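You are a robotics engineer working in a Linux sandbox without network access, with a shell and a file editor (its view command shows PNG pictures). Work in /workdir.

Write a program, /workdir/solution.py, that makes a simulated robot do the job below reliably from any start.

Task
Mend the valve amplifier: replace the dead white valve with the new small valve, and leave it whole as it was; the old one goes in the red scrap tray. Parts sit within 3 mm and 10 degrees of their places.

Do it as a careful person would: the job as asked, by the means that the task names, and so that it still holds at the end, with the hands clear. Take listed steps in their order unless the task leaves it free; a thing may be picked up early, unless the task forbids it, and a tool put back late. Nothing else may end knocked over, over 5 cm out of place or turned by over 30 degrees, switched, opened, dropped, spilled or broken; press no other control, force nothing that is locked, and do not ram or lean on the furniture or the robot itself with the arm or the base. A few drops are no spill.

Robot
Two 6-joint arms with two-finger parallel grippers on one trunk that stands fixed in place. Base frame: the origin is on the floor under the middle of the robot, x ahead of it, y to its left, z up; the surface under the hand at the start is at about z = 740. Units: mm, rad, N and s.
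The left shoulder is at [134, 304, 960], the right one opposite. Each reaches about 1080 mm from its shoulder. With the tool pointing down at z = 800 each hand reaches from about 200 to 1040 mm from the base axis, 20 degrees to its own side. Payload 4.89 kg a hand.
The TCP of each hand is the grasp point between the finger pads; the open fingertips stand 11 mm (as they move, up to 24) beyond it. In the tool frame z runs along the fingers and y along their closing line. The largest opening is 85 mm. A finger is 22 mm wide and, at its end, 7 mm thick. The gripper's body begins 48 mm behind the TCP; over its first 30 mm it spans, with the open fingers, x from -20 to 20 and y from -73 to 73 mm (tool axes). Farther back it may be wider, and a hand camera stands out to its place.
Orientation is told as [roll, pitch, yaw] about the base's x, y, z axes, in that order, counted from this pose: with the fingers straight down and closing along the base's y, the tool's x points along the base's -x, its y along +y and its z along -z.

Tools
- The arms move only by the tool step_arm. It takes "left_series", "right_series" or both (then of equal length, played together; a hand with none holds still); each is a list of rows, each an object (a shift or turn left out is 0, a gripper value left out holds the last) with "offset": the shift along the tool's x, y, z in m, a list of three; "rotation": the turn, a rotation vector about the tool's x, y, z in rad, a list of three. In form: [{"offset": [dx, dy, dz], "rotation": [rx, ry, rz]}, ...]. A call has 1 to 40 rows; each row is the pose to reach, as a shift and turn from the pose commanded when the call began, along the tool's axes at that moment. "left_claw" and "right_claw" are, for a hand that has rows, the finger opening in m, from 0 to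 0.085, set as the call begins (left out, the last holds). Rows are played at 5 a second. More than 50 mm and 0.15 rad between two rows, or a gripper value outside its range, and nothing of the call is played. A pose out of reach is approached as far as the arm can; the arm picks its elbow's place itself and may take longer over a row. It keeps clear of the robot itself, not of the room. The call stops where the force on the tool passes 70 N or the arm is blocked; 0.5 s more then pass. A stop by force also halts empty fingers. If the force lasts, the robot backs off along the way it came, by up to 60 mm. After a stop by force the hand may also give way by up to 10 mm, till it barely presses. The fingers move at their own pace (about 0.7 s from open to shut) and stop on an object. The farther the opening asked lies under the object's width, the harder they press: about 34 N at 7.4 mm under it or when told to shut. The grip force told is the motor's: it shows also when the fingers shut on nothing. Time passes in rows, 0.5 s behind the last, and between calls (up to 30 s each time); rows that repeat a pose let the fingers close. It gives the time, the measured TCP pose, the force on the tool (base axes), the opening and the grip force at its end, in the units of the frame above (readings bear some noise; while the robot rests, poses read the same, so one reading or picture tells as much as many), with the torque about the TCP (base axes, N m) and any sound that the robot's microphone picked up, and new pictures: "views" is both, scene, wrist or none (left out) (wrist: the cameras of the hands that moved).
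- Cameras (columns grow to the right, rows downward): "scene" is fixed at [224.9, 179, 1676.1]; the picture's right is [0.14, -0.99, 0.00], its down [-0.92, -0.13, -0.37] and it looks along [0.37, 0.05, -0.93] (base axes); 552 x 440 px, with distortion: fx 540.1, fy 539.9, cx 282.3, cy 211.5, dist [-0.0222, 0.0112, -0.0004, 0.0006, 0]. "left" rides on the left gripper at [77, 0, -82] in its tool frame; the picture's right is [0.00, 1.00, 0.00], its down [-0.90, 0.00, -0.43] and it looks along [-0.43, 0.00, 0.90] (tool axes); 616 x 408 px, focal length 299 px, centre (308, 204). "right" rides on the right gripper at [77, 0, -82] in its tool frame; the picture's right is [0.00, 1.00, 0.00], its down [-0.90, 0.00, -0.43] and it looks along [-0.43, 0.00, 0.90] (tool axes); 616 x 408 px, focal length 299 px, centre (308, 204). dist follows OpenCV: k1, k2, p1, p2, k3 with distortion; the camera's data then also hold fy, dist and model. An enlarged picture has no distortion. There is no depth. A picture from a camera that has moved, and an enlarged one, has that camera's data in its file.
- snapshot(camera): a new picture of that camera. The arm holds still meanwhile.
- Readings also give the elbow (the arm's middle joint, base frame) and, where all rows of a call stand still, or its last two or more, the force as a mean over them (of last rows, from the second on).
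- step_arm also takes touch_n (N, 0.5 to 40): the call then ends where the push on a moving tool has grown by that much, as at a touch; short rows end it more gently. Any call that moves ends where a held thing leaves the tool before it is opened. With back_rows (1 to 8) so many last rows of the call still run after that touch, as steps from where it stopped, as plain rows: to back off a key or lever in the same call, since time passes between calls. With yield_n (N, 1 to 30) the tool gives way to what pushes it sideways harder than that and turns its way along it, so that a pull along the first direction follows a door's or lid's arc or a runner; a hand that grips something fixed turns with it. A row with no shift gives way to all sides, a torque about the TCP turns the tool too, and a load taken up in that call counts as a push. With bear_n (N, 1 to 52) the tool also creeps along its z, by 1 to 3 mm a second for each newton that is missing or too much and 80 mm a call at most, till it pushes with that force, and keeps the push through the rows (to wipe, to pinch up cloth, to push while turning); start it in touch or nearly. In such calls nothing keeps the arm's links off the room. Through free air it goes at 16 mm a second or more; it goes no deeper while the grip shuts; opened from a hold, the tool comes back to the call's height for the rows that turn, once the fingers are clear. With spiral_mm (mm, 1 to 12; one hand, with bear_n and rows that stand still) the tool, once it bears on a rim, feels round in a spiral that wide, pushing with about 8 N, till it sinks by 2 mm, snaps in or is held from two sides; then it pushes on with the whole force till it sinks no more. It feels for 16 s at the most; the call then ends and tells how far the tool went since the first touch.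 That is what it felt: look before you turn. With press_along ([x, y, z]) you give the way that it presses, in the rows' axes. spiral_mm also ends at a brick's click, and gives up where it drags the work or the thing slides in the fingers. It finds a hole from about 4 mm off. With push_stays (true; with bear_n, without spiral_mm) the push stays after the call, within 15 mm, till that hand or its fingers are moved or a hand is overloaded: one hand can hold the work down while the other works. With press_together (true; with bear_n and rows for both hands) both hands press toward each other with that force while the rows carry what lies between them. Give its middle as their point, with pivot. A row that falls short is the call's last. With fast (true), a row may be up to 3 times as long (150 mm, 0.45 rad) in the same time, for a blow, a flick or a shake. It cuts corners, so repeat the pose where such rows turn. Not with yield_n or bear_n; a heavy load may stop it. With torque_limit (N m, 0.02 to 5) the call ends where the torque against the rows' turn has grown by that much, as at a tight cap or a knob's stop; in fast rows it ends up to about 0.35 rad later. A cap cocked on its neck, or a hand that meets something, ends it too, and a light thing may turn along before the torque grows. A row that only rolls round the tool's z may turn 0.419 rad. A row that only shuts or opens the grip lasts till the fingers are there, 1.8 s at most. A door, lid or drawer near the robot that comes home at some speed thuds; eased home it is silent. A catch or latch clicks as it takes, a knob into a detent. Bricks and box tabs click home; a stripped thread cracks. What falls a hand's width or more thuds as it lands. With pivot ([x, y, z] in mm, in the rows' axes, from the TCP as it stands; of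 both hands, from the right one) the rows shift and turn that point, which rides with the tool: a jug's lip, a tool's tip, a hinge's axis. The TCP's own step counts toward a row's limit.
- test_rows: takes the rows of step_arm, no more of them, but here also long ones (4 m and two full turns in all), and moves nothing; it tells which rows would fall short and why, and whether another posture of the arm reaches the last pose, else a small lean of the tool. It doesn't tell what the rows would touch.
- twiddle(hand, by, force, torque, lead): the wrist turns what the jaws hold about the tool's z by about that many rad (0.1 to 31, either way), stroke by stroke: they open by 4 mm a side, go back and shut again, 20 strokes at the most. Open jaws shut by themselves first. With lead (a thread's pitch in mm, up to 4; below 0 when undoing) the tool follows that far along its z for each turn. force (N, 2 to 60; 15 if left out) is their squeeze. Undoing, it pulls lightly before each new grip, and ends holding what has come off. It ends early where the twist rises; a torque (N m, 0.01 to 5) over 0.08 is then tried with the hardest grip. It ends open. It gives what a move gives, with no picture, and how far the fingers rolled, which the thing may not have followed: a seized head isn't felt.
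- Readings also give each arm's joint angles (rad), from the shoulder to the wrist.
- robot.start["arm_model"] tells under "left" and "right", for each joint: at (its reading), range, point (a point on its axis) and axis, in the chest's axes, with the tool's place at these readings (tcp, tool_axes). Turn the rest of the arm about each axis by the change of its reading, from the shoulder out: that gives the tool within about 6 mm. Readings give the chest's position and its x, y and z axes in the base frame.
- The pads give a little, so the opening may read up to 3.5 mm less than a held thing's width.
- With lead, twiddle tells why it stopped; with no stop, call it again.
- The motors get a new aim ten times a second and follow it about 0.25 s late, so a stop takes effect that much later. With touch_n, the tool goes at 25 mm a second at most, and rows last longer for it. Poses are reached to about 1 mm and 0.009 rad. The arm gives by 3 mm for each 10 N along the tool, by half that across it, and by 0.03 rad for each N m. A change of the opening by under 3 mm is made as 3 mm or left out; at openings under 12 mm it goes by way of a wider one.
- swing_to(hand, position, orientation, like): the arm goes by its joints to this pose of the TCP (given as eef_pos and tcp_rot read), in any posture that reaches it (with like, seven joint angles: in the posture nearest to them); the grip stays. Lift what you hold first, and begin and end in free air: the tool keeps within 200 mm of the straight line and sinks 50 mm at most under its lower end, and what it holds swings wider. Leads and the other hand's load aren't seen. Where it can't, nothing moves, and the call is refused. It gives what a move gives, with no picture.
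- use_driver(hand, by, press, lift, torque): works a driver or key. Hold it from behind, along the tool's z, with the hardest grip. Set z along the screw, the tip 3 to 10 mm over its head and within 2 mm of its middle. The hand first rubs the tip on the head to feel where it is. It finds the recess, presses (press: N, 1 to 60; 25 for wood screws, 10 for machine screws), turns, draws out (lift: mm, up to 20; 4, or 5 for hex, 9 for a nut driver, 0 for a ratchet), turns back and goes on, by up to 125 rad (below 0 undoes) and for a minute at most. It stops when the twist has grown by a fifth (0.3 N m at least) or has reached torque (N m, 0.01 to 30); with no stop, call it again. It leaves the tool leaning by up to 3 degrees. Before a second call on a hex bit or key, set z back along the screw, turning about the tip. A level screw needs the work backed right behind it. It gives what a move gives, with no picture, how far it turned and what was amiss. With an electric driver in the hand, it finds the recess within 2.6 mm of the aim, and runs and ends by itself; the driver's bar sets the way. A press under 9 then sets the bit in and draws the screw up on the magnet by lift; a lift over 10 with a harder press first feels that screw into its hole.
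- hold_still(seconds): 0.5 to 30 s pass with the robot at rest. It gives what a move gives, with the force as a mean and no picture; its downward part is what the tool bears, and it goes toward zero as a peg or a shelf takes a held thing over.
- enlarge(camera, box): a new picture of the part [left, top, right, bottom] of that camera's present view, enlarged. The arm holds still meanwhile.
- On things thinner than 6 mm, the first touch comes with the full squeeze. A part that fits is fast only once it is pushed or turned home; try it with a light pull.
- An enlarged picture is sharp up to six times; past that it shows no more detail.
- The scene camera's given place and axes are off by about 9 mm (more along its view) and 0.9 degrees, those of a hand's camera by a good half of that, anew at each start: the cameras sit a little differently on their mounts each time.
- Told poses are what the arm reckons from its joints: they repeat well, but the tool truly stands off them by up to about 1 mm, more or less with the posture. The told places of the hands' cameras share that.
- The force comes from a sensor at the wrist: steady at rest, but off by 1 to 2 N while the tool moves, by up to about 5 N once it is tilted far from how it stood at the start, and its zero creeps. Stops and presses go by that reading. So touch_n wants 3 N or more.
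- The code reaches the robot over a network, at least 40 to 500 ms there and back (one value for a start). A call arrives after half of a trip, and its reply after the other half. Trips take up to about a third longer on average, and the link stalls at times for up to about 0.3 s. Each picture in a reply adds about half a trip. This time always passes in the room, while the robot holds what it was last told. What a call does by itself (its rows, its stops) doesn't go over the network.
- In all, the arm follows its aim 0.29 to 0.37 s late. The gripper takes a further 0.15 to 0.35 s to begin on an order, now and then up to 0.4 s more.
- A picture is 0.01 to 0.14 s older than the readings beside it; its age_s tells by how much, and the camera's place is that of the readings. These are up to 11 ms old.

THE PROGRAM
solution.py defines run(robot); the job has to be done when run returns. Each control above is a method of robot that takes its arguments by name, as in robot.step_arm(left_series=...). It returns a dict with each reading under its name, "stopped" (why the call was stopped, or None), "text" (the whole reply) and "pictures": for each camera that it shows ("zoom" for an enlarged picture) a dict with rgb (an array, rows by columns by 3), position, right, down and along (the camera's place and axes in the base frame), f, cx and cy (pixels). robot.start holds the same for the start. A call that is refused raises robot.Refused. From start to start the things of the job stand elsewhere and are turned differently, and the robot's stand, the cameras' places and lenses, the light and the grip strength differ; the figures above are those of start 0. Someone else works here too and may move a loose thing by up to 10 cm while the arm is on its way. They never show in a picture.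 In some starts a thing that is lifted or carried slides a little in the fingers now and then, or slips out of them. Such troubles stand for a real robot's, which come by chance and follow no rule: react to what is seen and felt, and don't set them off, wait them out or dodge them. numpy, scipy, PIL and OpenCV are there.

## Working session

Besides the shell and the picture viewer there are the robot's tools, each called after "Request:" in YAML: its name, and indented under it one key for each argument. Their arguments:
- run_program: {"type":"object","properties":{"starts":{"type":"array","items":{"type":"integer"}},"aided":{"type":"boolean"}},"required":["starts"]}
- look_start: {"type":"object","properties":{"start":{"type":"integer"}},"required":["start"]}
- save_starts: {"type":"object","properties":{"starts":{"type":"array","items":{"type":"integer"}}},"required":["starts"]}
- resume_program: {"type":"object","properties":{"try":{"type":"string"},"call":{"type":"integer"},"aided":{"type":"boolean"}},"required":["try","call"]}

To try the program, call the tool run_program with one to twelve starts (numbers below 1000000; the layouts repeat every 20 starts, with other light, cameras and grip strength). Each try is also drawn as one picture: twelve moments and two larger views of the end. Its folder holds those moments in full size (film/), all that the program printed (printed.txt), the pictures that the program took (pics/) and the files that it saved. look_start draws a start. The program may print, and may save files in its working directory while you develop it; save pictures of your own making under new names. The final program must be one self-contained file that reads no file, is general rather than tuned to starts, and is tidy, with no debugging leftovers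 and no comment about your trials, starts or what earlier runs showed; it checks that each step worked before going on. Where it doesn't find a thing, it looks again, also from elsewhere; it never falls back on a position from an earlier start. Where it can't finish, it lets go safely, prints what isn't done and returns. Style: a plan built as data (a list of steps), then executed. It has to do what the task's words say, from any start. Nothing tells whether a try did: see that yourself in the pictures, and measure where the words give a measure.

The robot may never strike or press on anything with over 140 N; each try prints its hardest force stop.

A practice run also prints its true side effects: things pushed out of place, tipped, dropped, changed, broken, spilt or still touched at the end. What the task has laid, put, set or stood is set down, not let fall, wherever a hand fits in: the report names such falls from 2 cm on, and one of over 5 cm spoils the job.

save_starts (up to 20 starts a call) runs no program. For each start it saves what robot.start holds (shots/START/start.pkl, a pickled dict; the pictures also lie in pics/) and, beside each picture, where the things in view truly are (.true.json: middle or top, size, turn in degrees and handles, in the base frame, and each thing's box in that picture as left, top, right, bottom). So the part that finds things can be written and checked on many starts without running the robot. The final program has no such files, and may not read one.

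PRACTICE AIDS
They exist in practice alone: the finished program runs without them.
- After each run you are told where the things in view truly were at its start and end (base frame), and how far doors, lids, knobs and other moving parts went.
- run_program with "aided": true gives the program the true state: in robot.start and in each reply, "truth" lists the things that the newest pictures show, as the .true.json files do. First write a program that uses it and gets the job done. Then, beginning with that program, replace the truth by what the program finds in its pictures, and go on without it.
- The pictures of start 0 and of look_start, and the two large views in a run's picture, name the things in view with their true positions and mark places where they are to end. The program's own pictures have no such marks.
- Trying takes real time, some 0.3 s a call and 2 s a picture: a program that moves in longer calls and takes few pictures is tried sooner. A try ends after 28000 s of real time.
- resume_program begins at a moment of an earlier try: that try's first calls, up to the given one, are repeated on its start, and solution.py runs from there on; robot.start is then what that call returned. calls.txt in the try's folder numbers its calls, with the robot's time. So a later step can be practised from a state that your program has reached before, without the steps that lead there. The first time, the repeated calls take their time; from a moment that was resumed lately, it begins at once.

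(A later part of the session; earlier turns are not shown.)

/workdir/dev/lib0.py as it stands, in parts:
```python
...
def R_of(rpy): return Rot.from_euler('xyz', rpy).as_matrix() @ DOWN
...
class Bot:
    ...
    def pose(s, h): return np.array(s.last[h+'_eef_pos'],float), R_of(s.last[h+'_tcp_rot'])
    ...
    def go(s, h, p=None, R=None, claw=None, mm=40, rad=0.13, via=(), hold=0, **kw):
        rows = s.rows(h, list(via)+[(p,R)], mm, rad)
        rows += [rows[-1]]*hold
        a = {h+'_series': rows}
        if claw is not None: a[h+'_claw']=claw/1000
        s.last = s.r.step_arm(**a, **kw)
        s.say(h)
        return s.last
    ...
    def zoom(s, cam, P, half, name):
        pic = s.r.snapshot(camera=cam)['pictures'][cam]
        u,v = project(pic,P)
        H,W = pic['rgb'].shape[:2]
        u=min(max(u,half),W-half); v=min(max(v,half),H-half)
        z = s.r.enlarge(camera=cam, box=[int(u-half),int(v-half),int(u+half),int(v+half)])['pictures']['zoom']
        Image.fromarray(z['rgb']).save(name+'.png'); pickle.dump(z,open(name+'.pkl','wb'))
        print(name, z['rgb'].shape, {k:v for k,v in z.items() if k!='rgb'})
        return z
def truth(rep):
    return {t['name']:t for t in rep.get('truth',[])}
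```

Request:
run_program:
  starts: [0]
  aided: true

```text
start 0: the program ran to its end; ended at 15 s after 18 calls; force stops 0; side effects: none; picture: runs/002_start0/film.png
truly, at the start (base frame, mm): big power valve middle [575.0, 332.0, 848.0], turned -90.0 degrees; big power valve middle [575.0, 392.0, 848.0], turned -90.0 degrees; new small valve middle [561.0, 504.0, 756.0], turned -46.0 degrees; blue shielding can middle [575.0, 215.0, 841.0], turned -90.0 degrees; dead white valve middle [575.0, 215.0, 839.0], turned -90.0 degrees; scrap tray top [541.0, 18.0, 744.0], turned -101.0 degrees; red scrap tray middle [541.0, 18.0, 756.0], turned -101.0 degrees; yellow jack plug middle [588.0, -93.0, 747.0], turned 179.0 degrees; red jack plug middle [544.0, -111.0, 747.0], turned 179.0 degrees; green jack plug middle [632.0, -109.0, 747.0], turned 179.0 degrees; purple jack plug middle [676.0, -99.0, 747.0], turned 179.0 degrees; valve amplifier chassis middle [606.0, 270.0, 803.0], turned -90.0 degrees; valve block middle [705.0, 522.0, 751.0], turned -90.0 degrees
truly, at the end (base frame, mm): big power valve middle [575.0, 332.0, 848.0], turned -90.0 degrees; big power valve middle [575.0, 392.0, 848.0], turned -90.0 degrees; blue shielding can middle [575.0, 215.0, 841.0], turned -90.0 degrees; dead white valve middle [575.0, 215.0, 839.0], turned -90.0 degrees; scrap tray top [541.0, 18.0, 744.0], turned -101.0 degrees; valve amplifier chassis middle [606.0, 270.0, 803.0], turned -90.0 degrees; valve leaflet middle [885.0, 291.0, 873.0], turned -89.0 degrees; red jack plug middle [544.0, -111.0, 747.0], turned 179.0 degrees; yellow jack plug middle [588.0, -93.0, 747.0], turned 179.0 degrees; green jack plug middle [632.0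, -109.0, 747.0], turned 179.0 degrees; valve block middle [705.0, 522.0, 751.0], turned -90.0 degrees; red scrap tray middle [541.0, 18.0, 756.0], turned -101.0 degrees; purple jack plug middle [676.0, -99.0, 747.0], turned 179.0 degrees
50.0, 1376.1]
right_eef_pos: [560.1, 6.8, 1080.1]
right_tcp_rot: [0.002, -0.002, 0.002]
right_ft_force: [-0.3, 0.1, 0.0]
right_torque: [0.01, -0.03, 0.0]
right_opening: 85.3
right_grip_force: 0.0
right_joint angles: [0.501, 0.367, 0.0, 1.292, 1.66, 1.569, 0.499]
right_elbow: [191.1, -340.9, 1357.0]
left joints allow a turn about the tool's z of: [2.618, -3.491]
chest position: [0.2, 0.0, 960.1]
chest axes: [[1.0, -0.0001, -0.0001], [0.0001, 1.0, 0.0], [0.0001, 0.0, 1.0]]
nv1 (408, 616, 3) {'position': array([484.8, 503.5, 968.4]), 'right': array([0.0015, 1.    , 0.001 ]), 'down': array([ 0.9026, -0.0017,  0.4303]), 'along': array([ 4.303e-01,  2.000e-04, -9.026e-01]), 'f': 872.6, 'cx': 308.0, 'cy': 294.3, 'age_s': 0.029}
left t 3.7 [500.9, 504.3, 885.5] [0.0, -0.003, 0.0] F [0.1, -0.4, 0.7] T [0.06, 0.04, -0.01] open 85.3 0.0 stop None {}
nv2 (408, 616, 3) {'position': array([424.4, 504.2, 968.3]), 'right': array([9.0e-04, 1.0e+00, 1.4e-03]), 'down': array([ 0.9023, -0.0013,  0.4311]), 'along': array([ 4.311e-01,  8.000e-04, -9.023e-01]), 'f': 872.6, 'cx': 310.9, 'cy': 96.2, 'age_s': 0.049}
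left t 5.8 [655.3, 522.3, 881.0] [0.0, 0.004, 0.0] F [0.1, 0.2, 0.1] T [-0.03, 0.02, 0.0] open 85.3 0.0 stop None {}
blk1 (408, 616, 3) {'position': array([578.8, 522.2, 963.2]), 'right': array([0.0011, 1.    , 0.0011]), 'down': array([ 0.903 , -0.0015,  0.4298]), 'along': array([ 4.298e-01,  6.000e-04, -9.030e-01]), 'f': 872.6, 'cx': 310.9, 'cy': 125.3, 'age_s': 0.04}
left t 7.9 [598.8, 450.1, 1049.7] [0.002, -0.003, 0.0] F [-0.1, -0.5, -0.2] T [0.08, 0.03, -0.02] open 85.3 0.1 stop None {}
right t 9.9 [499.1, -200.4, 1099.9] [0.005, -0.002, 0.002] F [0.1, 0.1, 0.4] T [0.01, 0.0, -0.01] open 85.3 0.1 stop None {}
left t 12.1 [515.6, 215.1, 990.7] [0.002, -0.002, 0.0] F [0.1, 0.3, 0.6] T [-0.04, 0.05, 0.01] open 85.3 0.0 stop None {}
can1 (408, 616, 3) {'position': array([ 439.1,  215.3, 1072.6]), 'right': array([1.e-03, 1.e+00, 7.e-04]), 'down': array([ 0.9023, -0.0012,  0.431 ]), 'along': array([ 4.310e-01,  2.000e-04, -9.023e-01]), 'f': 763.5, 'cx': 310.6, 'cy': 140.2, 'age_s': 0.02}
left t 14.3 [599.4, 280.3, 1050.3] [-0.002, -0.497, 0.0] F [0.5, 0.4, 1.5] T [-0.05, 0.16, -0.06] open 85.3 0.0 stop None {}
card1 (408, 616, 3) {'position': array([ 493.3,  280.6, 1086. ]), 'right': array([ 1.5e-03,  1.0e+00, -5.0e-04]), 'down': array([ 5.871e-01, -6.000e-04,  8.095e-01]), 'along': array([ 0.8095, -0.0015, -0.5871]), 'f': 305.4, 'cx': 308.0, 'cy': 199.9, 'age_s': 0.05}
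```

```bash
cd /workdir && ls -R runs/002_start0 | head -60; cat runs/002_start0/calls.txt; head -c 5000 runs/002_start0/printed.txt | tail -c 3000; cat > dev/mont.py <<'EOF'
import sys
from PIL import Image, ImageDraw
out=sys.argv[1]; cols=int(sys.argv[2]); fs=sys.argv[3:]
ims=[Image.open(f).convert('RGB') for f in fs]
W=max(i.width for i in ims); H=max(i.height for i in ims)
rows=(len(ims)+cols-1)//cols
m=Image.new('RGB',(W*cols,H*rows))
for k,(i,f) in enumerate(zip(ims,fs)):
    m.paste(i,((k%cols)*W,(k//cols)*H)); ImageDraw.Draw(m).text(((k%cols)*W+3,(k//cols)*H+3),f[-40:],fill=(255,255,0))
m.save(out)
EOF
cd runs/002_start0; python3 ../../dev/mont.py ../../pics/m.png 3 nv1.png nv2.png blk1.png can1.png card1.png $(ls pics/*zoom*.png | head -1)
```

```text
runs/002_start0:
blk1.pkl
blk1.png
calls.txt
can1.pkl
can1.png
card1.pkl
card1.png
film
film.png
nv1.pkl
nv1.png
nv2.pkl
nv2.png
pics
printed.txt
solution.py

runs/002_start0/film:
00_0s.png
01_0s.png
02_6s.png
03_6s.png
04_6s.png
05_6s.png
06_12s.png
07_12s.png
08_12s.png
09_12s.png
10_15s.png
11_15s.png

runs/002_start0/pics:
000_left.json
000_left.png
000_right.json
000_right.png
000_scene.json
000_scene.png
001_zoom.json
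001_zoom.png
002_left.json
002_left.png
003_left.json
003_left.png
004_zoom.json
004_zoom.png
006_left.json
006_left.png
007_zoom.json
007_zoom.png
010_left.json
010_left.png
011_zoom.json
011_zoom.png
014_left.json
014_left.png
014_scene.json
014_scene.png
015_left.json
1 0.1 s enlarge
2 2.1 s step_arm
3 2.2 s snapshot
4 2.3 s enlarge
5 3.7 s step_arm
6 3.8 s snapshot
7 4.1 s enlarge
8 5.8 s step_arm
9 5.9 s snapshot
10 6.0 s enlarge
11 7.9 s step_arm
12 9.9 s step_arm
13 12.1 s step_arm
14 12.5 s snapshot
15 12.6 s enlarge
16 14.3 s step_arm
17 14.4 s snapshot
18 14.5 s enlarge
 times; it has an f, cx and cy of its own
{'stopped': None, '2.29 times; it has an f, cx and cy of its own': ''}
left t 2.1 [561.4, 503.2, 886.4] [0.0, 0.002, 0.0] F [-0.1, -0.1, 0.7] T [0.0, 0.0, -0.01] open 85.3 0.1 stop None {}
t: 2.1
left_eef_pos: [561.4, 503.2, 886.4]
left_tcp_rot: [0.0, 0.002, 0.0]
left_ft_force: [-0.1, -0.1, 0.7]
left_torque: [0.0, 0.0, -0.01]
left_opening: 85.3
left_grip_force: 0.1
left_joint angles: [-0.431, 0.206, 0.0, 2.049, 2.253, 1.573, -0.431]
left_elbow: [142.0, 450.0, 1376.1]
right_eef_pos: [560.1, 6.8, 1080.1]
right_tcp_rot: [0.002, -0.002, 0.002]
right_ft_force: [-0.3, 0.1, 0.0]
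right_torque: [0.01, -0.03, 0.0]
right_opening: 85.3
right_grip_force: 0.0
right_joint angles: [0.501, 0.367, 0.0, 1.292, 1.66, 1.569, 0.499]
right_elbow: [191.1, -340.9, 1357.0]
left joints allow a turn about the tool's z of: [2.618, -3.491]
chest position: [0.2, 0.0, 960.1]
chest axes: [[1.0, -0.0001, -0.0001], [0.0001, 1.0, 0.0], [0.0001, 0.0, 1.0]]
nv1 (408, 616, 3) {'position': array([484.8, 503.5, 968.4]), 'right': array([0.0015, 1.    , 0.001 ]), 'down': array([ 0.9026, -0.0017,  0.4303]), 'along': array([ 4.303e-01,  2.000e-04, -9.026e-01]), 'f': 872.6, 'cx': 308.0, 'cy': 294.3, 'age_s': 0.029}
left t 3.7 [500.9, 504.3, 885.5] [0.0, -0.003, 0.0] F [0.1, -0.4, 0.7] T [0.06, 0.04, -0.01] open 85.3 0.0 stop None {}
nv2 (408, 616, 3) {'position': array([424.4, 504.2, 968.3]), 'right': array([9.0e-04, 1.0e+00, 1.4e-03]), 'down': array([ 0.9023, -0.0013,  0.4311]), 'along': array([ 4.311e-01,  8.000e-04, -9.023e-01]), 'f': 872.6, 'cx': 310.9, 'cy': 96.2, 'age_s': 0.049}
left t 5.8 [655.3, 522.3, 881.0] [0.0, 0.004, 0.0] F [0.1, 0.2, 0.1] T [-0.03, 0.02, 0.0] open 85.3 0.0 stop None {}
blk1 (408, 616, 3) {'position': array([578.8, 522.2, 963.2]), 'right': array([0.0011, 1.    , 0.0011]), 'down': array([ 0.903 , -0.0015,  0.4298]), 'along': array([ 4.298e-01,  6.000e-04, -9.030e-01]), 'f': 872.6, 'cx': 310.9, 'cy': 125.3, 'age_s': 0.04}
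left t 7.9 [598.8, 450.1, 1049.7] [0.002, -0.003, 0.0] F [-0.1, -0.5, -0.2] T [0.08, 0.03, -0.02] open 85.3 0.1 stop None {}
right t 9.9 [499.1, -200.4, 1099.9] [0.005, -0.002, 0.002] F [0.1, 0.1, 0.4] T [0.01, 0.0, -0.01] open 85.3 0.1 stop None {}
left t 12.1 [515.6, 215.1, 990.7] [0.002, -0.002, 0.0] F [0.1, 0.3, 0.6] T [-0.04, 0.05, 0.01] open 85.3 0.0 stop None {}
can1 (408, 616, 3) {'position': array([ 439.1,  215.3, 1072.6]), 'right': array([1.e-03, 1.e+00, 7.e-04]), 'down': array([ 0.9023, -0.0012,  0.431 ]), 'along': array([ 4.310e-01,  2.000e-04, -9.023e-01]), 'f': 763.5, 'cx': 310.6, 'cy': 140.2, 'age_s': 0.02}
left t 14.3 [599.4, 280.3, 1050.3] [-0.002, -0.497, 0.0] F [0.5, 0.4, 1.5] T [-0.05, 0.16, -0.06] open 85.3 0.0 stop None {}
card1 (408, 616, 3) {'position': array([ 493.3,  280.6, 1086. ]), 'right': array([ 1.5e-03,  1.0e+00, -5.0e-04]), 'down': array([ 5.871e-01, -6.000e-04,  8.095e-01]), 'along': array([ 0.8095, -0.0015, -0.5871]), 'f': 305.4, 'cx': 308.0, 'cy': 199.9, 'age_s': 0.05}
```

View /workdir/pics/m.png

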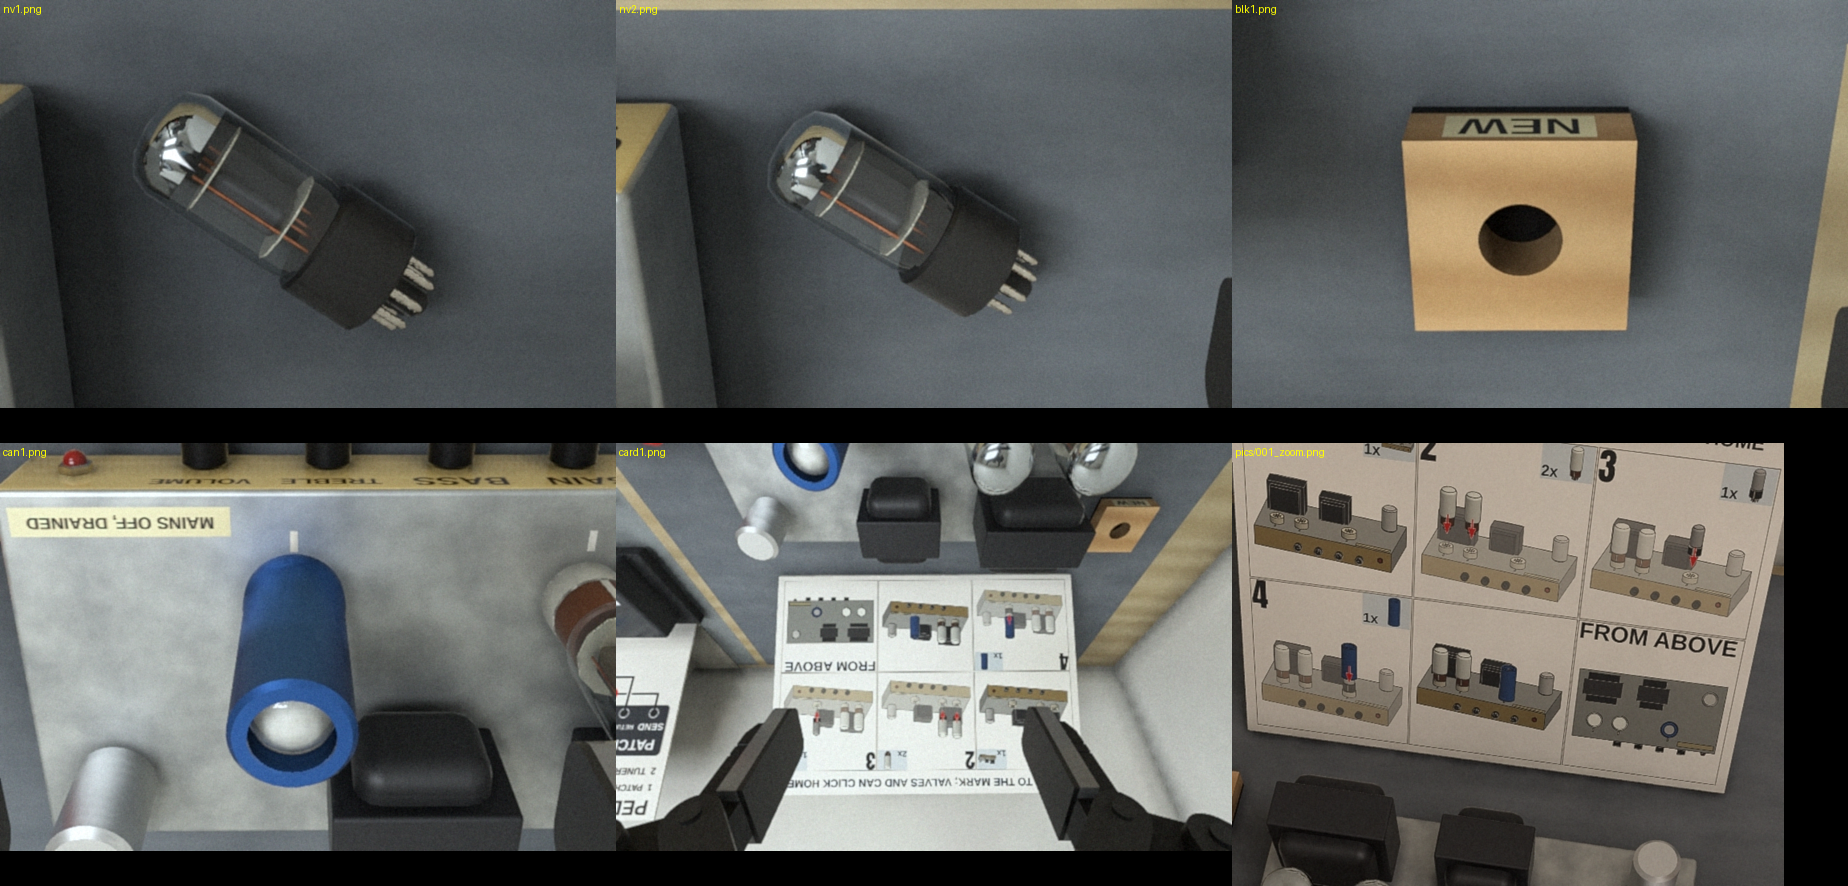

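```bash
cd /workdir && cat dev/lib0.py - > solution.py <<'EOF'
def run(robot):
    b=Bot(robot)
    T=truth(robot.start)
    can=np.array(T['blue shielding can']['centre']); tray=np.array(T['red scrap tray']['centre'])
    D=R_of([0,0,0]); h='left'
    b.go('right',[500,-250,1100])
    b.go(h,[can[0],can[1],960],D,claw=65,hold=2)
    b.go(h,[can[0],can[1],865],D,mm=20,hold=2)
    b.go(h,None,None,claw=0,hold=4)
    for i in range(8):
        b.go(h,b.pose(h)[0]+[0,0,2],None)
        print(b.last['text'].split('\n')[0], [l for l in b.last['text'].split('\n') if not l.startswith(('left','right','chest','t:'))])
    b.go(h,[can[0],can[1],990],None,mm=15,views='both')
    print([l for l in b.last['text'].split('\n') if not l.startswith(('left','right','chest','t:'))])
    b.go(h,[can[0]-150,can[1],990],D)
    b.go(h,[can[0]-150,can[1],825],D)
    b.go(h,[can[0]-150,can[1],800],D,touch_n=5,views='both')
    b.go(h,None,None,claw=70,hold=3)
    b.go(h,[can[0]-150,can[1],950],D)
    b.go(h,[can[0]-90,can[1],930],D,claw=85)
    b.zoom(h,can-[0,0,10],80,'dead1')
    b.go(h,[can[0],can[1],930],D,claw=60,hold=2)
    b.go(h,[can[0],can[1],860],D,mm=20,hold=2)
    b.go(h,None,None,claw=0,hold=4,views='wrist')
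    for i in range(10):
        b.go(h,b.pose(h)[0]+[0,0,2],None)
        print(b.last['text'].split('\n')[0], [l for l in b.last['text'].split('\n') if not l.startswith(('left','right','chest','t:'))])
    b.go(h,[can[0],can[1],950],None,mm=15,views='both')
    b.go(h,[tray[0],tray[1],950],D)
    b.go(h,[tray[0],tray[1],830],D)
    b.go(h,[tray[0],tray[1],790],D,touch_n=5,views='both')
    b.go(h,None,None,claw=70,hold=3)
    b.go(h,[tray[0],tray[1],950],D,views='both',claw=85)
    b.go(h,[can[0],can[1],950],D)
    b.go(h,[can[0],can[1],880],D)
    b.zoom(h,[can[0],can[1],805],60,'sock1')
    b.go(h,[can[0]+70,can[1],920],R_of([0,0.44,0]))
    b.zoom(h,[can[0],can[1],805],50,'sock2')
    print(b.last['truth'])
EOF
```

```text
(no output)
```

Request:
run_program:
  starts: [0]
  aided: true

```text
start 0: the program ran to its end; ended at 62 s after 47 calls; force stops 0; side effects: none; picture: runs/003_start0/film.png
truly, at the start (base frame, mm): big power valve middle [575.0, 332.0, 848.0], turned -90.0 degrees; big power valve middle [575.0, 392.0, 848.0], turned -90.0 degrees; new small valve middle [561.0, 504.0, 756.0], turned -46.0 degrees; blue shielding can middle [575.0, 215.0, 841.0], turned -90.0 degrees; dead white valve middle [575.0, 215.0, 839.0], turned -90.0 degrees; scrap tray top [541.0, 18.0, 744.0], turned -101.0 degrees; red scrap tray middle [541.0, 18.0, 756.0], turned -101.0 degrees; yellow jack plug middle [588.0, -93.0, 747.0], turned 179.0 degrees; red jack plug middle [544.0, -111.0, 747.0], turned 179.0 degrees; green jack plug middle [632.0, -109.0, 747.0], turned 179.0 degrees; purple jack plug middle [676.0, -99.0, 747.0], turned 179.0 degrees; valve amplifier chassis middle [606.0, 270.0, 803.0], turned -90.0 degrees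; valve block middle [705.0, 522.0, 751.0], turned -90.0 degrees
truly, at the end (base frame, mm): big power valve middle [575.0, 332.0, 848.0], turned -90.0 degrees; big power valve middle [575.0, 392.0, 848.0], turned -90.0 degrees; new small valve middle [561.0, 504.0, 756.0], turned -46.0 degrees; blue shielding can middle [425.0, 215.0, 786.0], turned -90.0 degrees; dead white valve middle [541.0, 18.0, 787.0], turned -90.0 degrees; scrap tray top [541.0, 18.0, 744.0], turned -101.0 degrees; valve amplifier chassis middle [606.0, 270.0, 803.0], turned -90.0 degrees; valve leaflet middle [885.0, 291.0, 873.0], turned -89.0 degrees; red scrap tray middle [541.0, 18.0, 756.0], turned -101.0 degrees; valve block middle [705.0, 522.0, 751.0], turned -90.0 degrees; yellow jack plug middle [588.0, -93.0, 747.0], turned 179.0 degrees; purple jack plug middle [676.0, -99.0, 747.0], turned 179.0 degrees; green jack plug middle [632.0, -109.0, 747.0], turned 179.0 degrees; red jack plug middle [544.0, -111.0, 747.0], turned 179.0 degrees; pedalboard middle [808.0, -310.0, 781.0], turned -90.0 degrees
919.1] [-0.002, 0.438, 0.004] F [-0.6, -0.5, -0.7] T [0.06, -0.01, -0.03] open 85.3 0.0 stop None {}
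sock2 (408, 616, 3) {'position': array([ 610.5,  215.1, 1026.7]), 'right': array([-3.3e-03,  1.0e+00, -1.0e-04]), 'down': array([1.    , 0.0033, 0.0045]), 'along': array([ 4.5e-03, -1.0e-04, -1.0e+00]), 'f': 1221.6, 'cx': 312.1, 'cy': 408.0, 'age_s': 0.044}
[{'name': 'big power valve', 'centre': [575.0, 332.0, 848.0], 'size': [38.0, 38.0, 104.0], 'yaw': -90.0, 'tilt': 0, 'foot_top_z': [796.0, 900.0]}, {'name': 'big power valve', 'centre': [575.0, 392.0, 848.0], 'size': [38.0, 38.0, 104.0], 'yaw': -90.0, 'tilt': 0, 'foot_top_z': [796.0, 900.0]}, {'name': 'new small valve', 'centre': [561.0, 504.0, 756.0], 'size': [32.0, 32.0, 86.0], 'yaw': -46.0, 'tilt': 92, 'foot_top_z': [735.0, 776.0]}, {'name': 'blue shielding can', 'centre': [425.0, 215.0, 786.0], 'size': [41.0, 41.0, 92.0], 'yaw': -90.0, 'tilt': 0, 'foot_top_z': [740.0, 832.0]}, {'name': 'dead white valve', 'centre': [541.0, 18.0, 787.0], 'size': [32.0, 32.0, 86.0], 'yaw': -90.0, 'tilt': 0, 'foot_top_z': [744.0, 830.0]}, {'name': 'scrap tray', 'top': [541.0, 18.0, 744.0], 'size': [84.0, 124.0], 'yaw': -101.0}, {'name': 'valve amplifier chassis', 'centre': [606.0, 270.0, 803.0], 'size': [340.0, 184.0, 127.0], 'yaw': -90.0, 'tilt': 0, 'foot_top_z': [740.0, 867.0]}, {'name': 'valve leaflet', 'centre': [885.0, 291.0, 873.0], 'size': [420.0, 193.0, 265.0], 'yaw': -89.0, 'tilt': 0, 'foot_top_z': [740.0, 1005.0]}, {'name': 'red scrap tray', 'centre': [541.0, 18.0, 756.0], 'size': [90.0, 130.0, 32.0], 'yaw': -101.0, 'tilt': 0, 'foot_top_z': [740.0, 772.0]}, {'name': 'valve block', 'centre': [705.0, 522.0, 751.0], 'size': [60.0, 60.0, 22.0], 'yaw': -90.0, 'tilt': 0, 'foot_top_z': [740.0, 762.0]}, {'name': 'yellow jack plug', 'centre': [588.0, -93.0, 747.0], 'size': [14.0, 14.0, 70.0], 'yaw': 179.0, 'tilt': 90, 'foot_top_z': [739.0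, 755.0]}, {'name': 'purple jack plug', 'centre': [676.0, -99.0, 747.0], 'size': [14.0, 14.0, 70.0], 'yaw': 179.0, 'tilt': 90, 'foot_top_z': [739.0, 755.0]}, {'name': 'green jack plug', 'centre': [632.0, -109.0, 747.0], 'size': [14.0, 14.0, 70.0], 'yaw': 179.0, 'tilt': 90, 'foot_top_z': [739.0, 755.0]}, {'name': 'red jack plug', 'centre': [544.0, -111.0, 747.0], 'size': [14.0, 14.0, 70.0], 'yaw': 179.0, 'tilt': 90, 'foot_top_z': [739.0, 755.0]}, {'name': 'pedalboard', 'centre': [808.0, -310.0, 781.0], 'size': [470.0, 140.0, 82.0], 'yaw': -90.0, 'tilt': 0, 'foot_top_z': [740.0, 822.0]}]
```

```bash
cd /workdir/runs/003_start0; cut -c1-220 printed.txt | grep -v '^t: .* \[\]$' | head -70; ls pics | grep png | tr '\n' ' '; python3 ../../dev/mont.py ../../pics/m.png 3 dead1.png sock1.png sock2.png $(ls pics/*left*.png | sed -n '2p;5p;6p')
```

```text
right t 2.1 [499.7, -250.4, 1100.4] [0.005, -0.002, 0.002] F [-0.1, 0.5, -0.1] T [-0.07, -0.01, 0.0] open 85.3 0.0 stop None {}
left t 5.1 [574.9, 214.9, 959.7] [0.0, -0.002, 0.0] F [-0.2, -0.1, 0.2] T [0.02, 0.01, 0.02] open 65.2 0.1 stop None {}
left t 7.3 [574.8, 215.4, 865.6] [0.0, -0.002, 0.0] F [-0.3, -0.3, 0.9] T [0.04, -0.02, 0.02] open 65.2 0.0 stop None {}
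left t 9.6 [574.8, 215.3, 865.8] [0.0, -0.002, 0.0] F [-0.3, -0.2, 1.0] T [0.0, -0.01, 0.02] open 40.3 33.4 stop None {}
left t 10.6 [574.8, 215.3, 865.8] [0.0, -0.002, 0.0] F [0.3, -0.4, -2.0] T [0.05, 0.01, 0.0] open 40.3 32.7 stop None {}
left t 11.5 [575.2, 215.1, 869.4] [0.0, -0.002, 0.0] F [-0.5, 0.0, -0.1] T [0.0, -0.06, 0.01] open 40.3 33.5 stop None {'heard': 'pop'}
t: 11.5 ['heard: pop']
left t 12.5 [575.2, 215.3, 871.3] [0.0, -0.002, 0.0] F [0.1, 0.2, 0.1] T [-0.03, 0.03, 0.0] open 40.3 33.2 stop None {}
left t 13.4 [575.1, 215.2, 873.2] [0.0, -0.002, 0.0] F [-0.4, 0.1, -0.1] T [-0.01, -0.05, 0.0] open 40.3 33.8 stop None {}
left t 14.4 [575.3, 215.0, 875.2] [0.0, -0.002, 0.0] F [-0.3, 0.0, -0.3] T [0.0, -0.04, -0.01] open 40.3 33.3 stop None {}
left t 15.3 [575.1, 214.9, 877.3] [0.0, -0.002, 0.0] F [-0.3, 0.1, -0.4] T [-0.02, -0.04, -0.01] open 40.3 33.5 stop None {}
left t 16.3 [575.2, 214.9, 879.1] [0.0, -0.002, 0.0] F [-0.4, -0.5, -0.6] T [0.07, -0.03, 0.0] open 40.3 32.3 stop None {}
left t 17.3 [575.0, 215.1, 881.2] [0.0, -0.002, 0.0] F [-0.4, -0.5, 0.0] T [0.05, -0.03, -0.02] open 40.3 33.5 stop None {}
left t 19.6 [575.1, 215.3, 990.4] [0.0, 0.0, 0.0] F [-0.5, -0.7, -0.6] T [0.11, -0.05, -0.01] open 40.3 33.1 stop None {}
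[]
left t 21.2 [425.7, 214.8, 989.9] [0.0, -0.002, 0.0] F [0.3, -0.6, 0.2] T [0.08, 0.06, 0.0] open 40.3 33.4 stop None {}
left t 23.0 [423.3, 215.4, 824.9] [0.002, 0.003, 0.0] F [0.2, 0.0, 0.6] T [0.0, 0.03, 0.02] open 40.3 32.8 stop None {}
left t 24.6 [425.2, 214.7, 810.6] [0.002, 0.003, 0.0] F [0.0, -0.4, 1.2] T [0.04, -0.08, 0.02] open 40.3 33.4 stop stopped in row 1 (left hand): the force on the tool changed by as much as was asked; the commanded pose n
left t 26.7 [425.1, 214.7, 810.6] [0.002, 0.003, 0.0] F [-0.1, -0.5, 0.7] T [0.06, 0.01, 0.02] open 70.9 0.1 stop None {}
left t 28.2 [424.5, 216.1, 949.9] [0.0, -0.001, 0.0] F [-0.5, -0.1, -0.3] T [0.0, -0.05, -0.02] open 70.9 0.0 stop None {}
left t 30.1 [485.2, 214.8, 929.6] [0.0, -0.001, 0.0] F [-0.3, -0.3, 0.5] T [0.03, -0.04, 0.01] open 85.3 0.0 stop None {}
dead1 (408, 616, 3) {'position': array([ 408.7,  214.6, 1011.9]), 'right': array([8.e-04, 1.e+00, 4.e-04]), 'down': array([ 9.018e-01, -9.000e-04,  4.321e-01]), 'along': array([ 0.4321, -0.    , -0.9018]), 'f': 763.5, 'c
left t 32.2 [575.4, 214.9, 930.5] [0.0, -0.001, 0.0] F [-0.5, -0.2, 0.1] T [0.01, -0.07, 0.0] open 60.5 0.0 stop None {}
left t 34.1 [574.8, 214.3, 860.1] [0.0, -0.001, 0.0] F [-0.5, 0.2, 0.7] T [-0.03, -0.05, 0.01] open 60.5 0.0 stop None {}
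left t 36.5 [574.8, 214.8, 860.3] [0.002, -0.001, 0.0] F [-0.2, 2.6, 1.2] T [0.04, -0.02, 0.01] open 28.8 33.6 stop None {}
left t 37.5 [574.6, 214.7, 861.8] [0.004, -0.001, 0.0] F [0.0, 2.2, -0.2] T [0.12, -0.04, -0.01] open 28.8 34.2 stop None {'heard': 'pop'}
t: 37.5 ['heard: pop']
left t 38.5 [575.0, 214.6, 863.9] [0.0, -0.002, 0.0] F [0.2, 0.2, -0.5] T [0.11, 0.02, -0.02] open 28.8 33.7 stop None {}
left t 39.4 [574.8, 214.8, 865.8] [0.0, -0.002, 0.0] F [-0.3, 0.2, -0.2] T [0.03, -0.01, -0.01] open 28.8 33.6 stop None {}
left t 40.4 [574.8, 214.7, 867.6] [0.0, -0.002, 0.0] F [-0.2, 0.5, -0.1] T [-0.06, -0.04, -0.01] open 28.8 34.1 stop None {}
left t 41.3 [574.6, 214.8, 869.6] [0.0, -0.002, 0.0] F [-0.2, -0.3, 0.2] T [0.03, -0.02, -0.01] open 28.8 33.6 stop None {}
left t 42.3 [574.7, 214.8, 871.4] [0.0, -0.002, 0.0] F [0.0, -0.3, -0.7] T [0.04, 0.03, 0.0] open 28.8 33.6 stop None {}
left t 43.2 [574.8, 214.8, 873.6] [0.0, -0.002, 0.0] F [0.3, -0.2, -0.4] T [0.03, 0.06, -0.02] open 28.8 33.1 stop None {}
left t 44.2 [574.6, 214.7, 875.5] [0.0, -0.002, 0.0] F [0.1, 0.0, 0.2] T [-0.01, 0.02, -0.02] open 28.8 34.4 stop None {}
left t 45.1 [574.7, 214.8, 877.4] [0.0, -0.002, 0.0] F [-0.1, -0.3, -0.3] T [0.04, 0.0, -0.02] open 28.8 34.0 stop None {}
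left t 46.1 [574.6, 214.8, 879.5] [0.0, -0.002, 0.0] F [-0.1, -0.3, -0.3] T [0.04, 0.0, -0.02] open 28.8 34.1 stop None {}
left t 47.8 [575.0, 214.7, 950.4] [-0.001, 0.005, 0.0] F [-0.2, -0.2, -0.4] T [0.03, -0.02, -0.01] open 28.8 33.8 stop None {}
left t 49.7 [540.5, 18.0, 949.9] [-0.002, -0.005, 0.0] F [-0.5, 0.4, 0.0] T [-0.09, -0.04, 0.0] open 28.8 33.4 stop None {}
left t 51.0 [541.8, 18.0, 830.4] [0.0, 0.0, 0.002] F [-0.3, -0.4, 0.4] T [0.04, -0.03, 0.01] open 28.8 33.9 stop None {}
left t 53.0 [540.7, 17.8, 807.8] [0.0, 0.0, 0.0] F [0.1, 0.0, 1.9] T [0.0, 0.02, 0.0] open 28.8 33.8 stop stopped in row 2 (left hand): the force on the tool changed by as much as was asked; the commanded pose now lies o
left t 55.2 [540.6, 17.8, 807.8] [0.0, 0.0, 0.002] F [0.2, 0.2, 0.9] T [-0.04, 0.05, 0.01] open 70.6 0.1 stop None {}
left t 56.8 [541.2, 18.2, 950.1] [0.0, 0.0, 0.002] F [-0.6, -0.3, 0.2] T [0.03, -0.05, -0.01] open 85.3 0.0 stop None {}
left t 58.6 [575.8, 215.1, 950.0] [0.0, 0.0, -0.009] F [-0.2, -0.5, 0.4] T [0.06, -0.03, 0.01] open 85.3 0.0 stop None {}
left t 59.8 [575.5, 214.7, 880.5] [0.002, 0.001, 0.0] F [-0.1, 0.0, 1.1] T [-0.01, -0.02, 0.01] open 85.3 0.1 stop None {}
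sock1 (408, 616, 3) {'position': array([499.3, 214.6, 962.5]), 'right': array([0.0016, 1.    , 0.0024]), 'down': array([ 0.903 , -0.0025,  0.4297]), 'along': array([ 0.4297,  0.0016, -0.903 ]), 'f': 1018.0, 'cx': 308.0, 
left t 61.7 [645.1, 215.3, 919.1] [-0.002, 0.438, 0.004] F [-0.6, -0.5, -0.7] T [0.06, -0.01, -0.03] open 85.3 0.0 stop None {}
sock2 (408, 616, 3) {'position': array([ 610.5,  215.1, 1026.7]), 'right': array([-3.3e-03,  1.0e+00, -1.0e-04]), 'down': array([1.    , 0.0033, 0.0045]), 'along': array([ 4.5e-03, -1.0e-04, -1.0e+00]), 'f': 1221.6, 'cx'
[{'name': 'big power valve', 'centre': [575.0, 332.0, 848.0], 'size': [38.0, 38.0, 104.0], 'yaw': -90.0, 'tilt': 0, 'foot_top_z': [796.0, 900.0]}, {'name': 'big power valve', 'centre': [575.0, 392.0, 848.0], 'size': [38.
000_left.png 000_right.png 000_scene.png 016_left.png 016_scene.png 019_left.png 019_scene.png 024_left.png 025_zoom.png 028_left.png 041_left.png 041_scene.png 044_left.png 044_scene.png 046_left.png 046_scene.png 049_left.png 050_zoom.png 052_left.png 053_zoom.png 
```

View /workdir/pics/m.png

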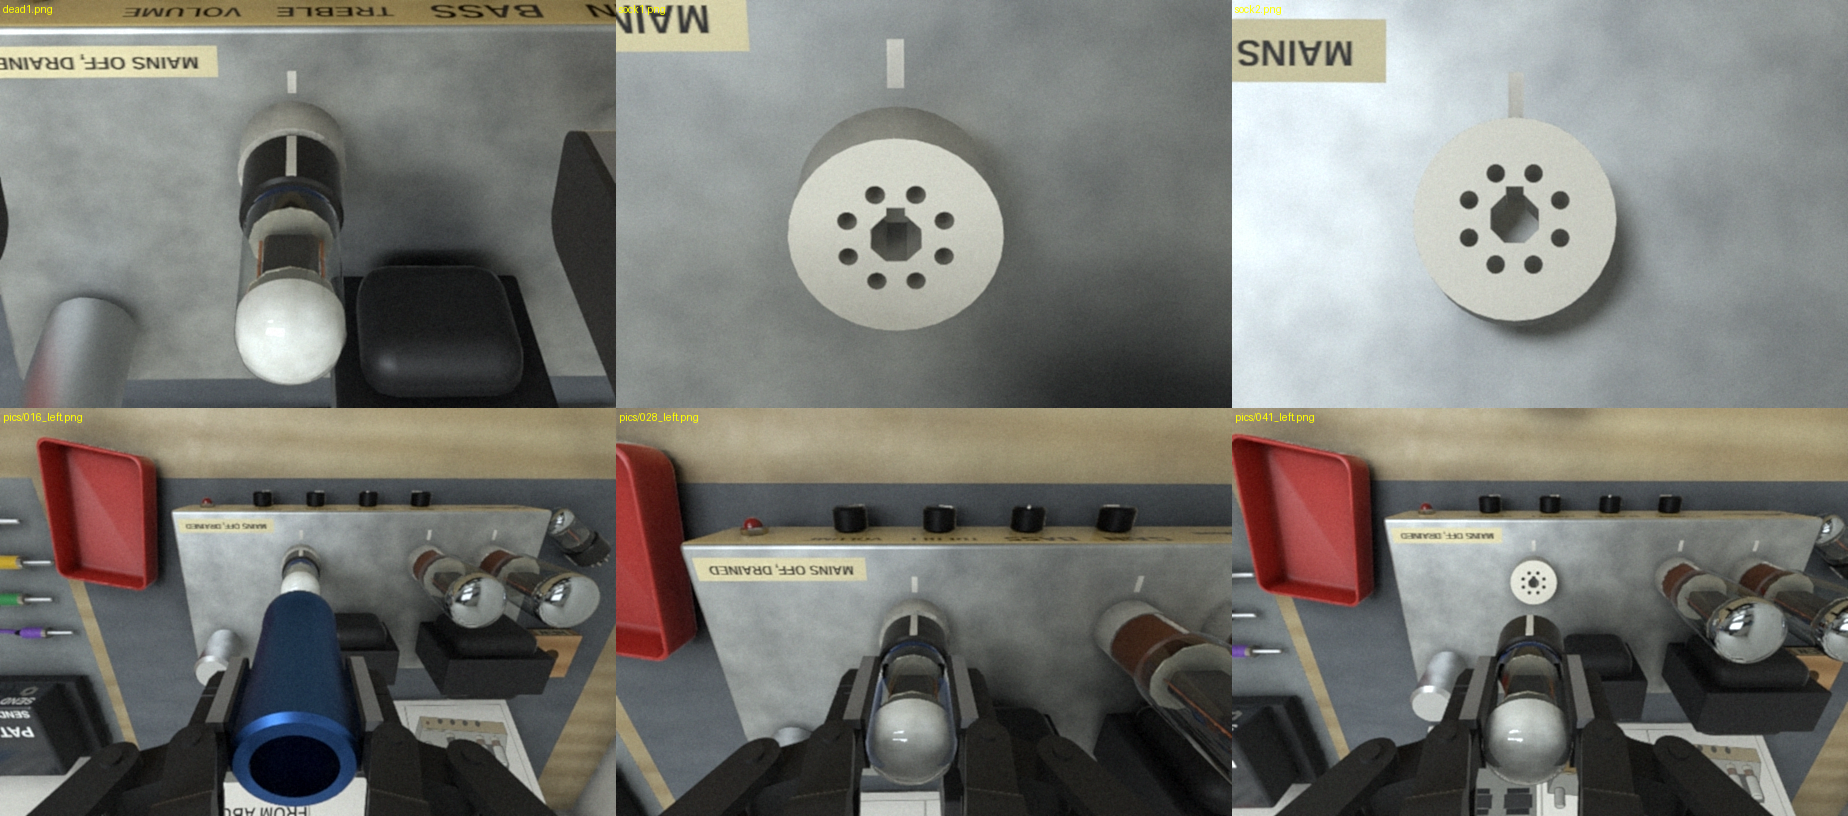

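```bash
cd /workdir && cat > dev/ortho.py <<'EOF'
import pickle,sys,json,numpy as np,cv2
def ortho(pic,z,x0=200,x1=1200,y0=-300,y1=900,s=2.0):
    xs=np.arange(x1,x0,-s); ys=np.arange(y1,y0,-s)
    X,Y=np.meshgrid(xs,ys,indexing='ij'); P=np.stack([X,Y,np.full_like(X,z)],-1)-pic['position']
    d=P@pic['along']; u=P@pic['right']/d; v=P@pic['down']/d
    if 'dist' in pic:
        k=pic['dist']; r=u*u+v*v; g=1+k[0]*r+k[1]*r*r; u=u*g; v=v*g
    im=cv2.remap(pic['rgb'],(pic['cx']+pic['f']*u).astype('f4'),(pic['cy']+pic['f']*v).astype('f4'),cv2.INTER_LINEAR)
    im=im.copy()
    for x in range(x0,x1,100):
        r=int((x1-x)/s); cv2.line(im,(0,r),(12,r),(0,255,0)); cv2.putText(im,str(x),(12,r+4),0,0.35,(0,255,0))
    for y in range(y0,y1,100):
        c=int((y1-y)/s); cv2.line(im,(c,0),(c,im.shape[0]),(0,160,0)); cv2.putText(im,str(y),(c-10,20),0,0.35,(0,255,0))
    return im
if __name__=='__main__':
    ims=[]
    for s in [0,2,3,11,12,14]:
        d=pickle.load(open(f'shots/{s}/start.pkl','rb')); im=ortho(d['pictures']['scene'],740); cv2.putText(im,str(s),(500,480),0,1,(255,255,0),2); ims.append(im)
    cv2.imwrite('pics/m.png',np.vstack([np.hstack(ims[:3]),np.hstack(ims[3:])])[...,::-1])
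EOF
python3 dev/ortho.py
```

```text
(no output)
```

View /workdir/pics/m.png

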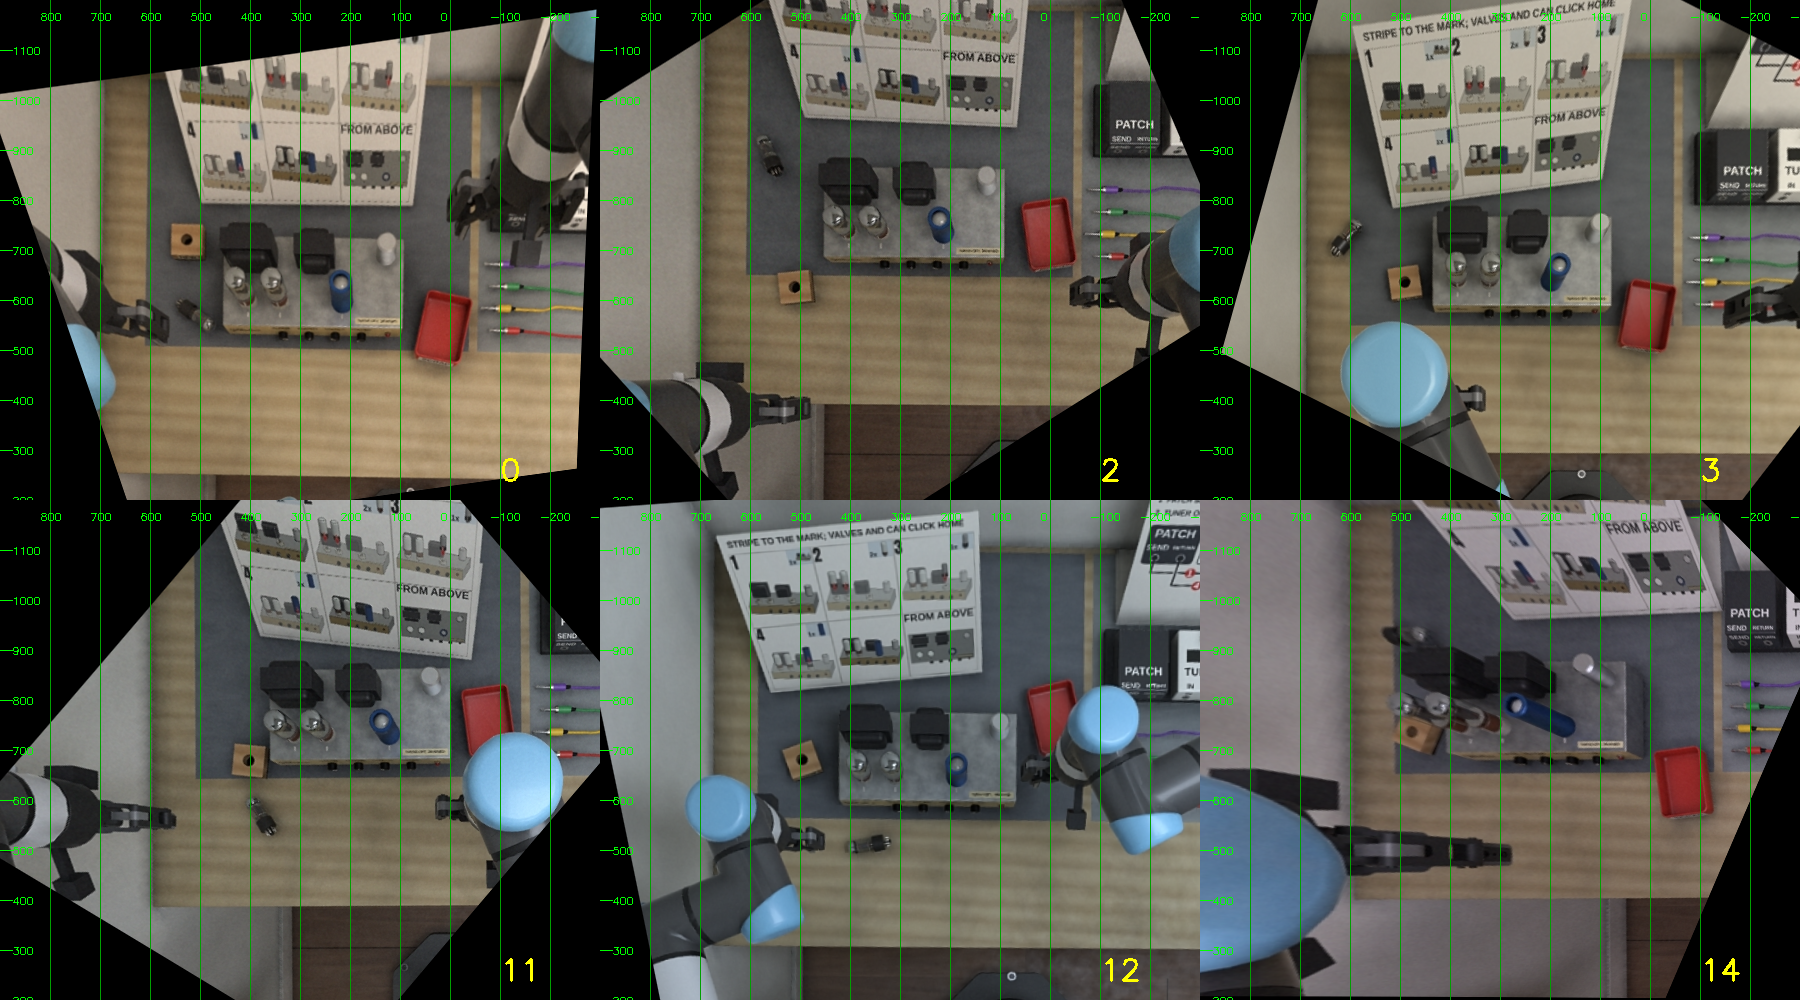

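```bash
cd /workdir && python3 -c "
import pickle,numpy as np
for s,y,cy in [(2,452,215),(11,300,115),(14,50,115)]:
    p=pickle.load(open(f'shots/{s}/start.pkl','rb'))['pictures']['scene']['position']
    yy=p[1]+(y-p[1])*p[2]/(p[2]-740); print(s,p,yy,yy-cy)
for s in range(20): print(s,pickle.load(open(f'shots/{s}/start.pkl','rb'))['pictures']['scene']['position'])
"
python3 dev/mont.py pics/m.png 4 shots/{1,2,3,5,8,10,14,19}/pics/000_left.png shots/{1,2,3,5,8,10,14,19}/pics/000_right.png
```

```text
2 [ 473.5  131.8 1729.4] 691.4865575096017 476.48655750960165
11 [ 495.2  -18.6 1696.1] 546.5892689049263 431.58926890492626
14 [ 458.9 -486.3 1469. ] 594.3923182441702 479.39231824417016
0 [ 224.9  179.  1676.1]
1 [ 396.5 -544.1 1818.3]
2 [ 473.5  131.8 1729.4]
3 [ 311.3  363.9 1756.1]
4 [ 444.7   87.  1761.7]
5 [ 443.6   82.1 1742.8]
6 [ 300.6  294.9 1728.1]
7 [ 401.5  126.1 1765.2]
8 [ 428.7 -509.6 1897.1]
9 [ 374.7  389.7 1711.6]
10 [ 573.2 -450.5 1493.8]
11 [ 495.2  -18.6 1696.1]
12 [ 288.6  164.1 2093.5]
13 [ 272.9 -115.2 1604.1]
14 [ 458.9 -486.3 1469. ]
15 [ 362.6  196.3 1741.5]
16 [ 204.5 -115.  1609.1]
17 [ 623.1 -344.8 1587.1]
18 [ 250.5 -605.  1188. ]
19 [ 361.3  128.4 1654.8]
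```

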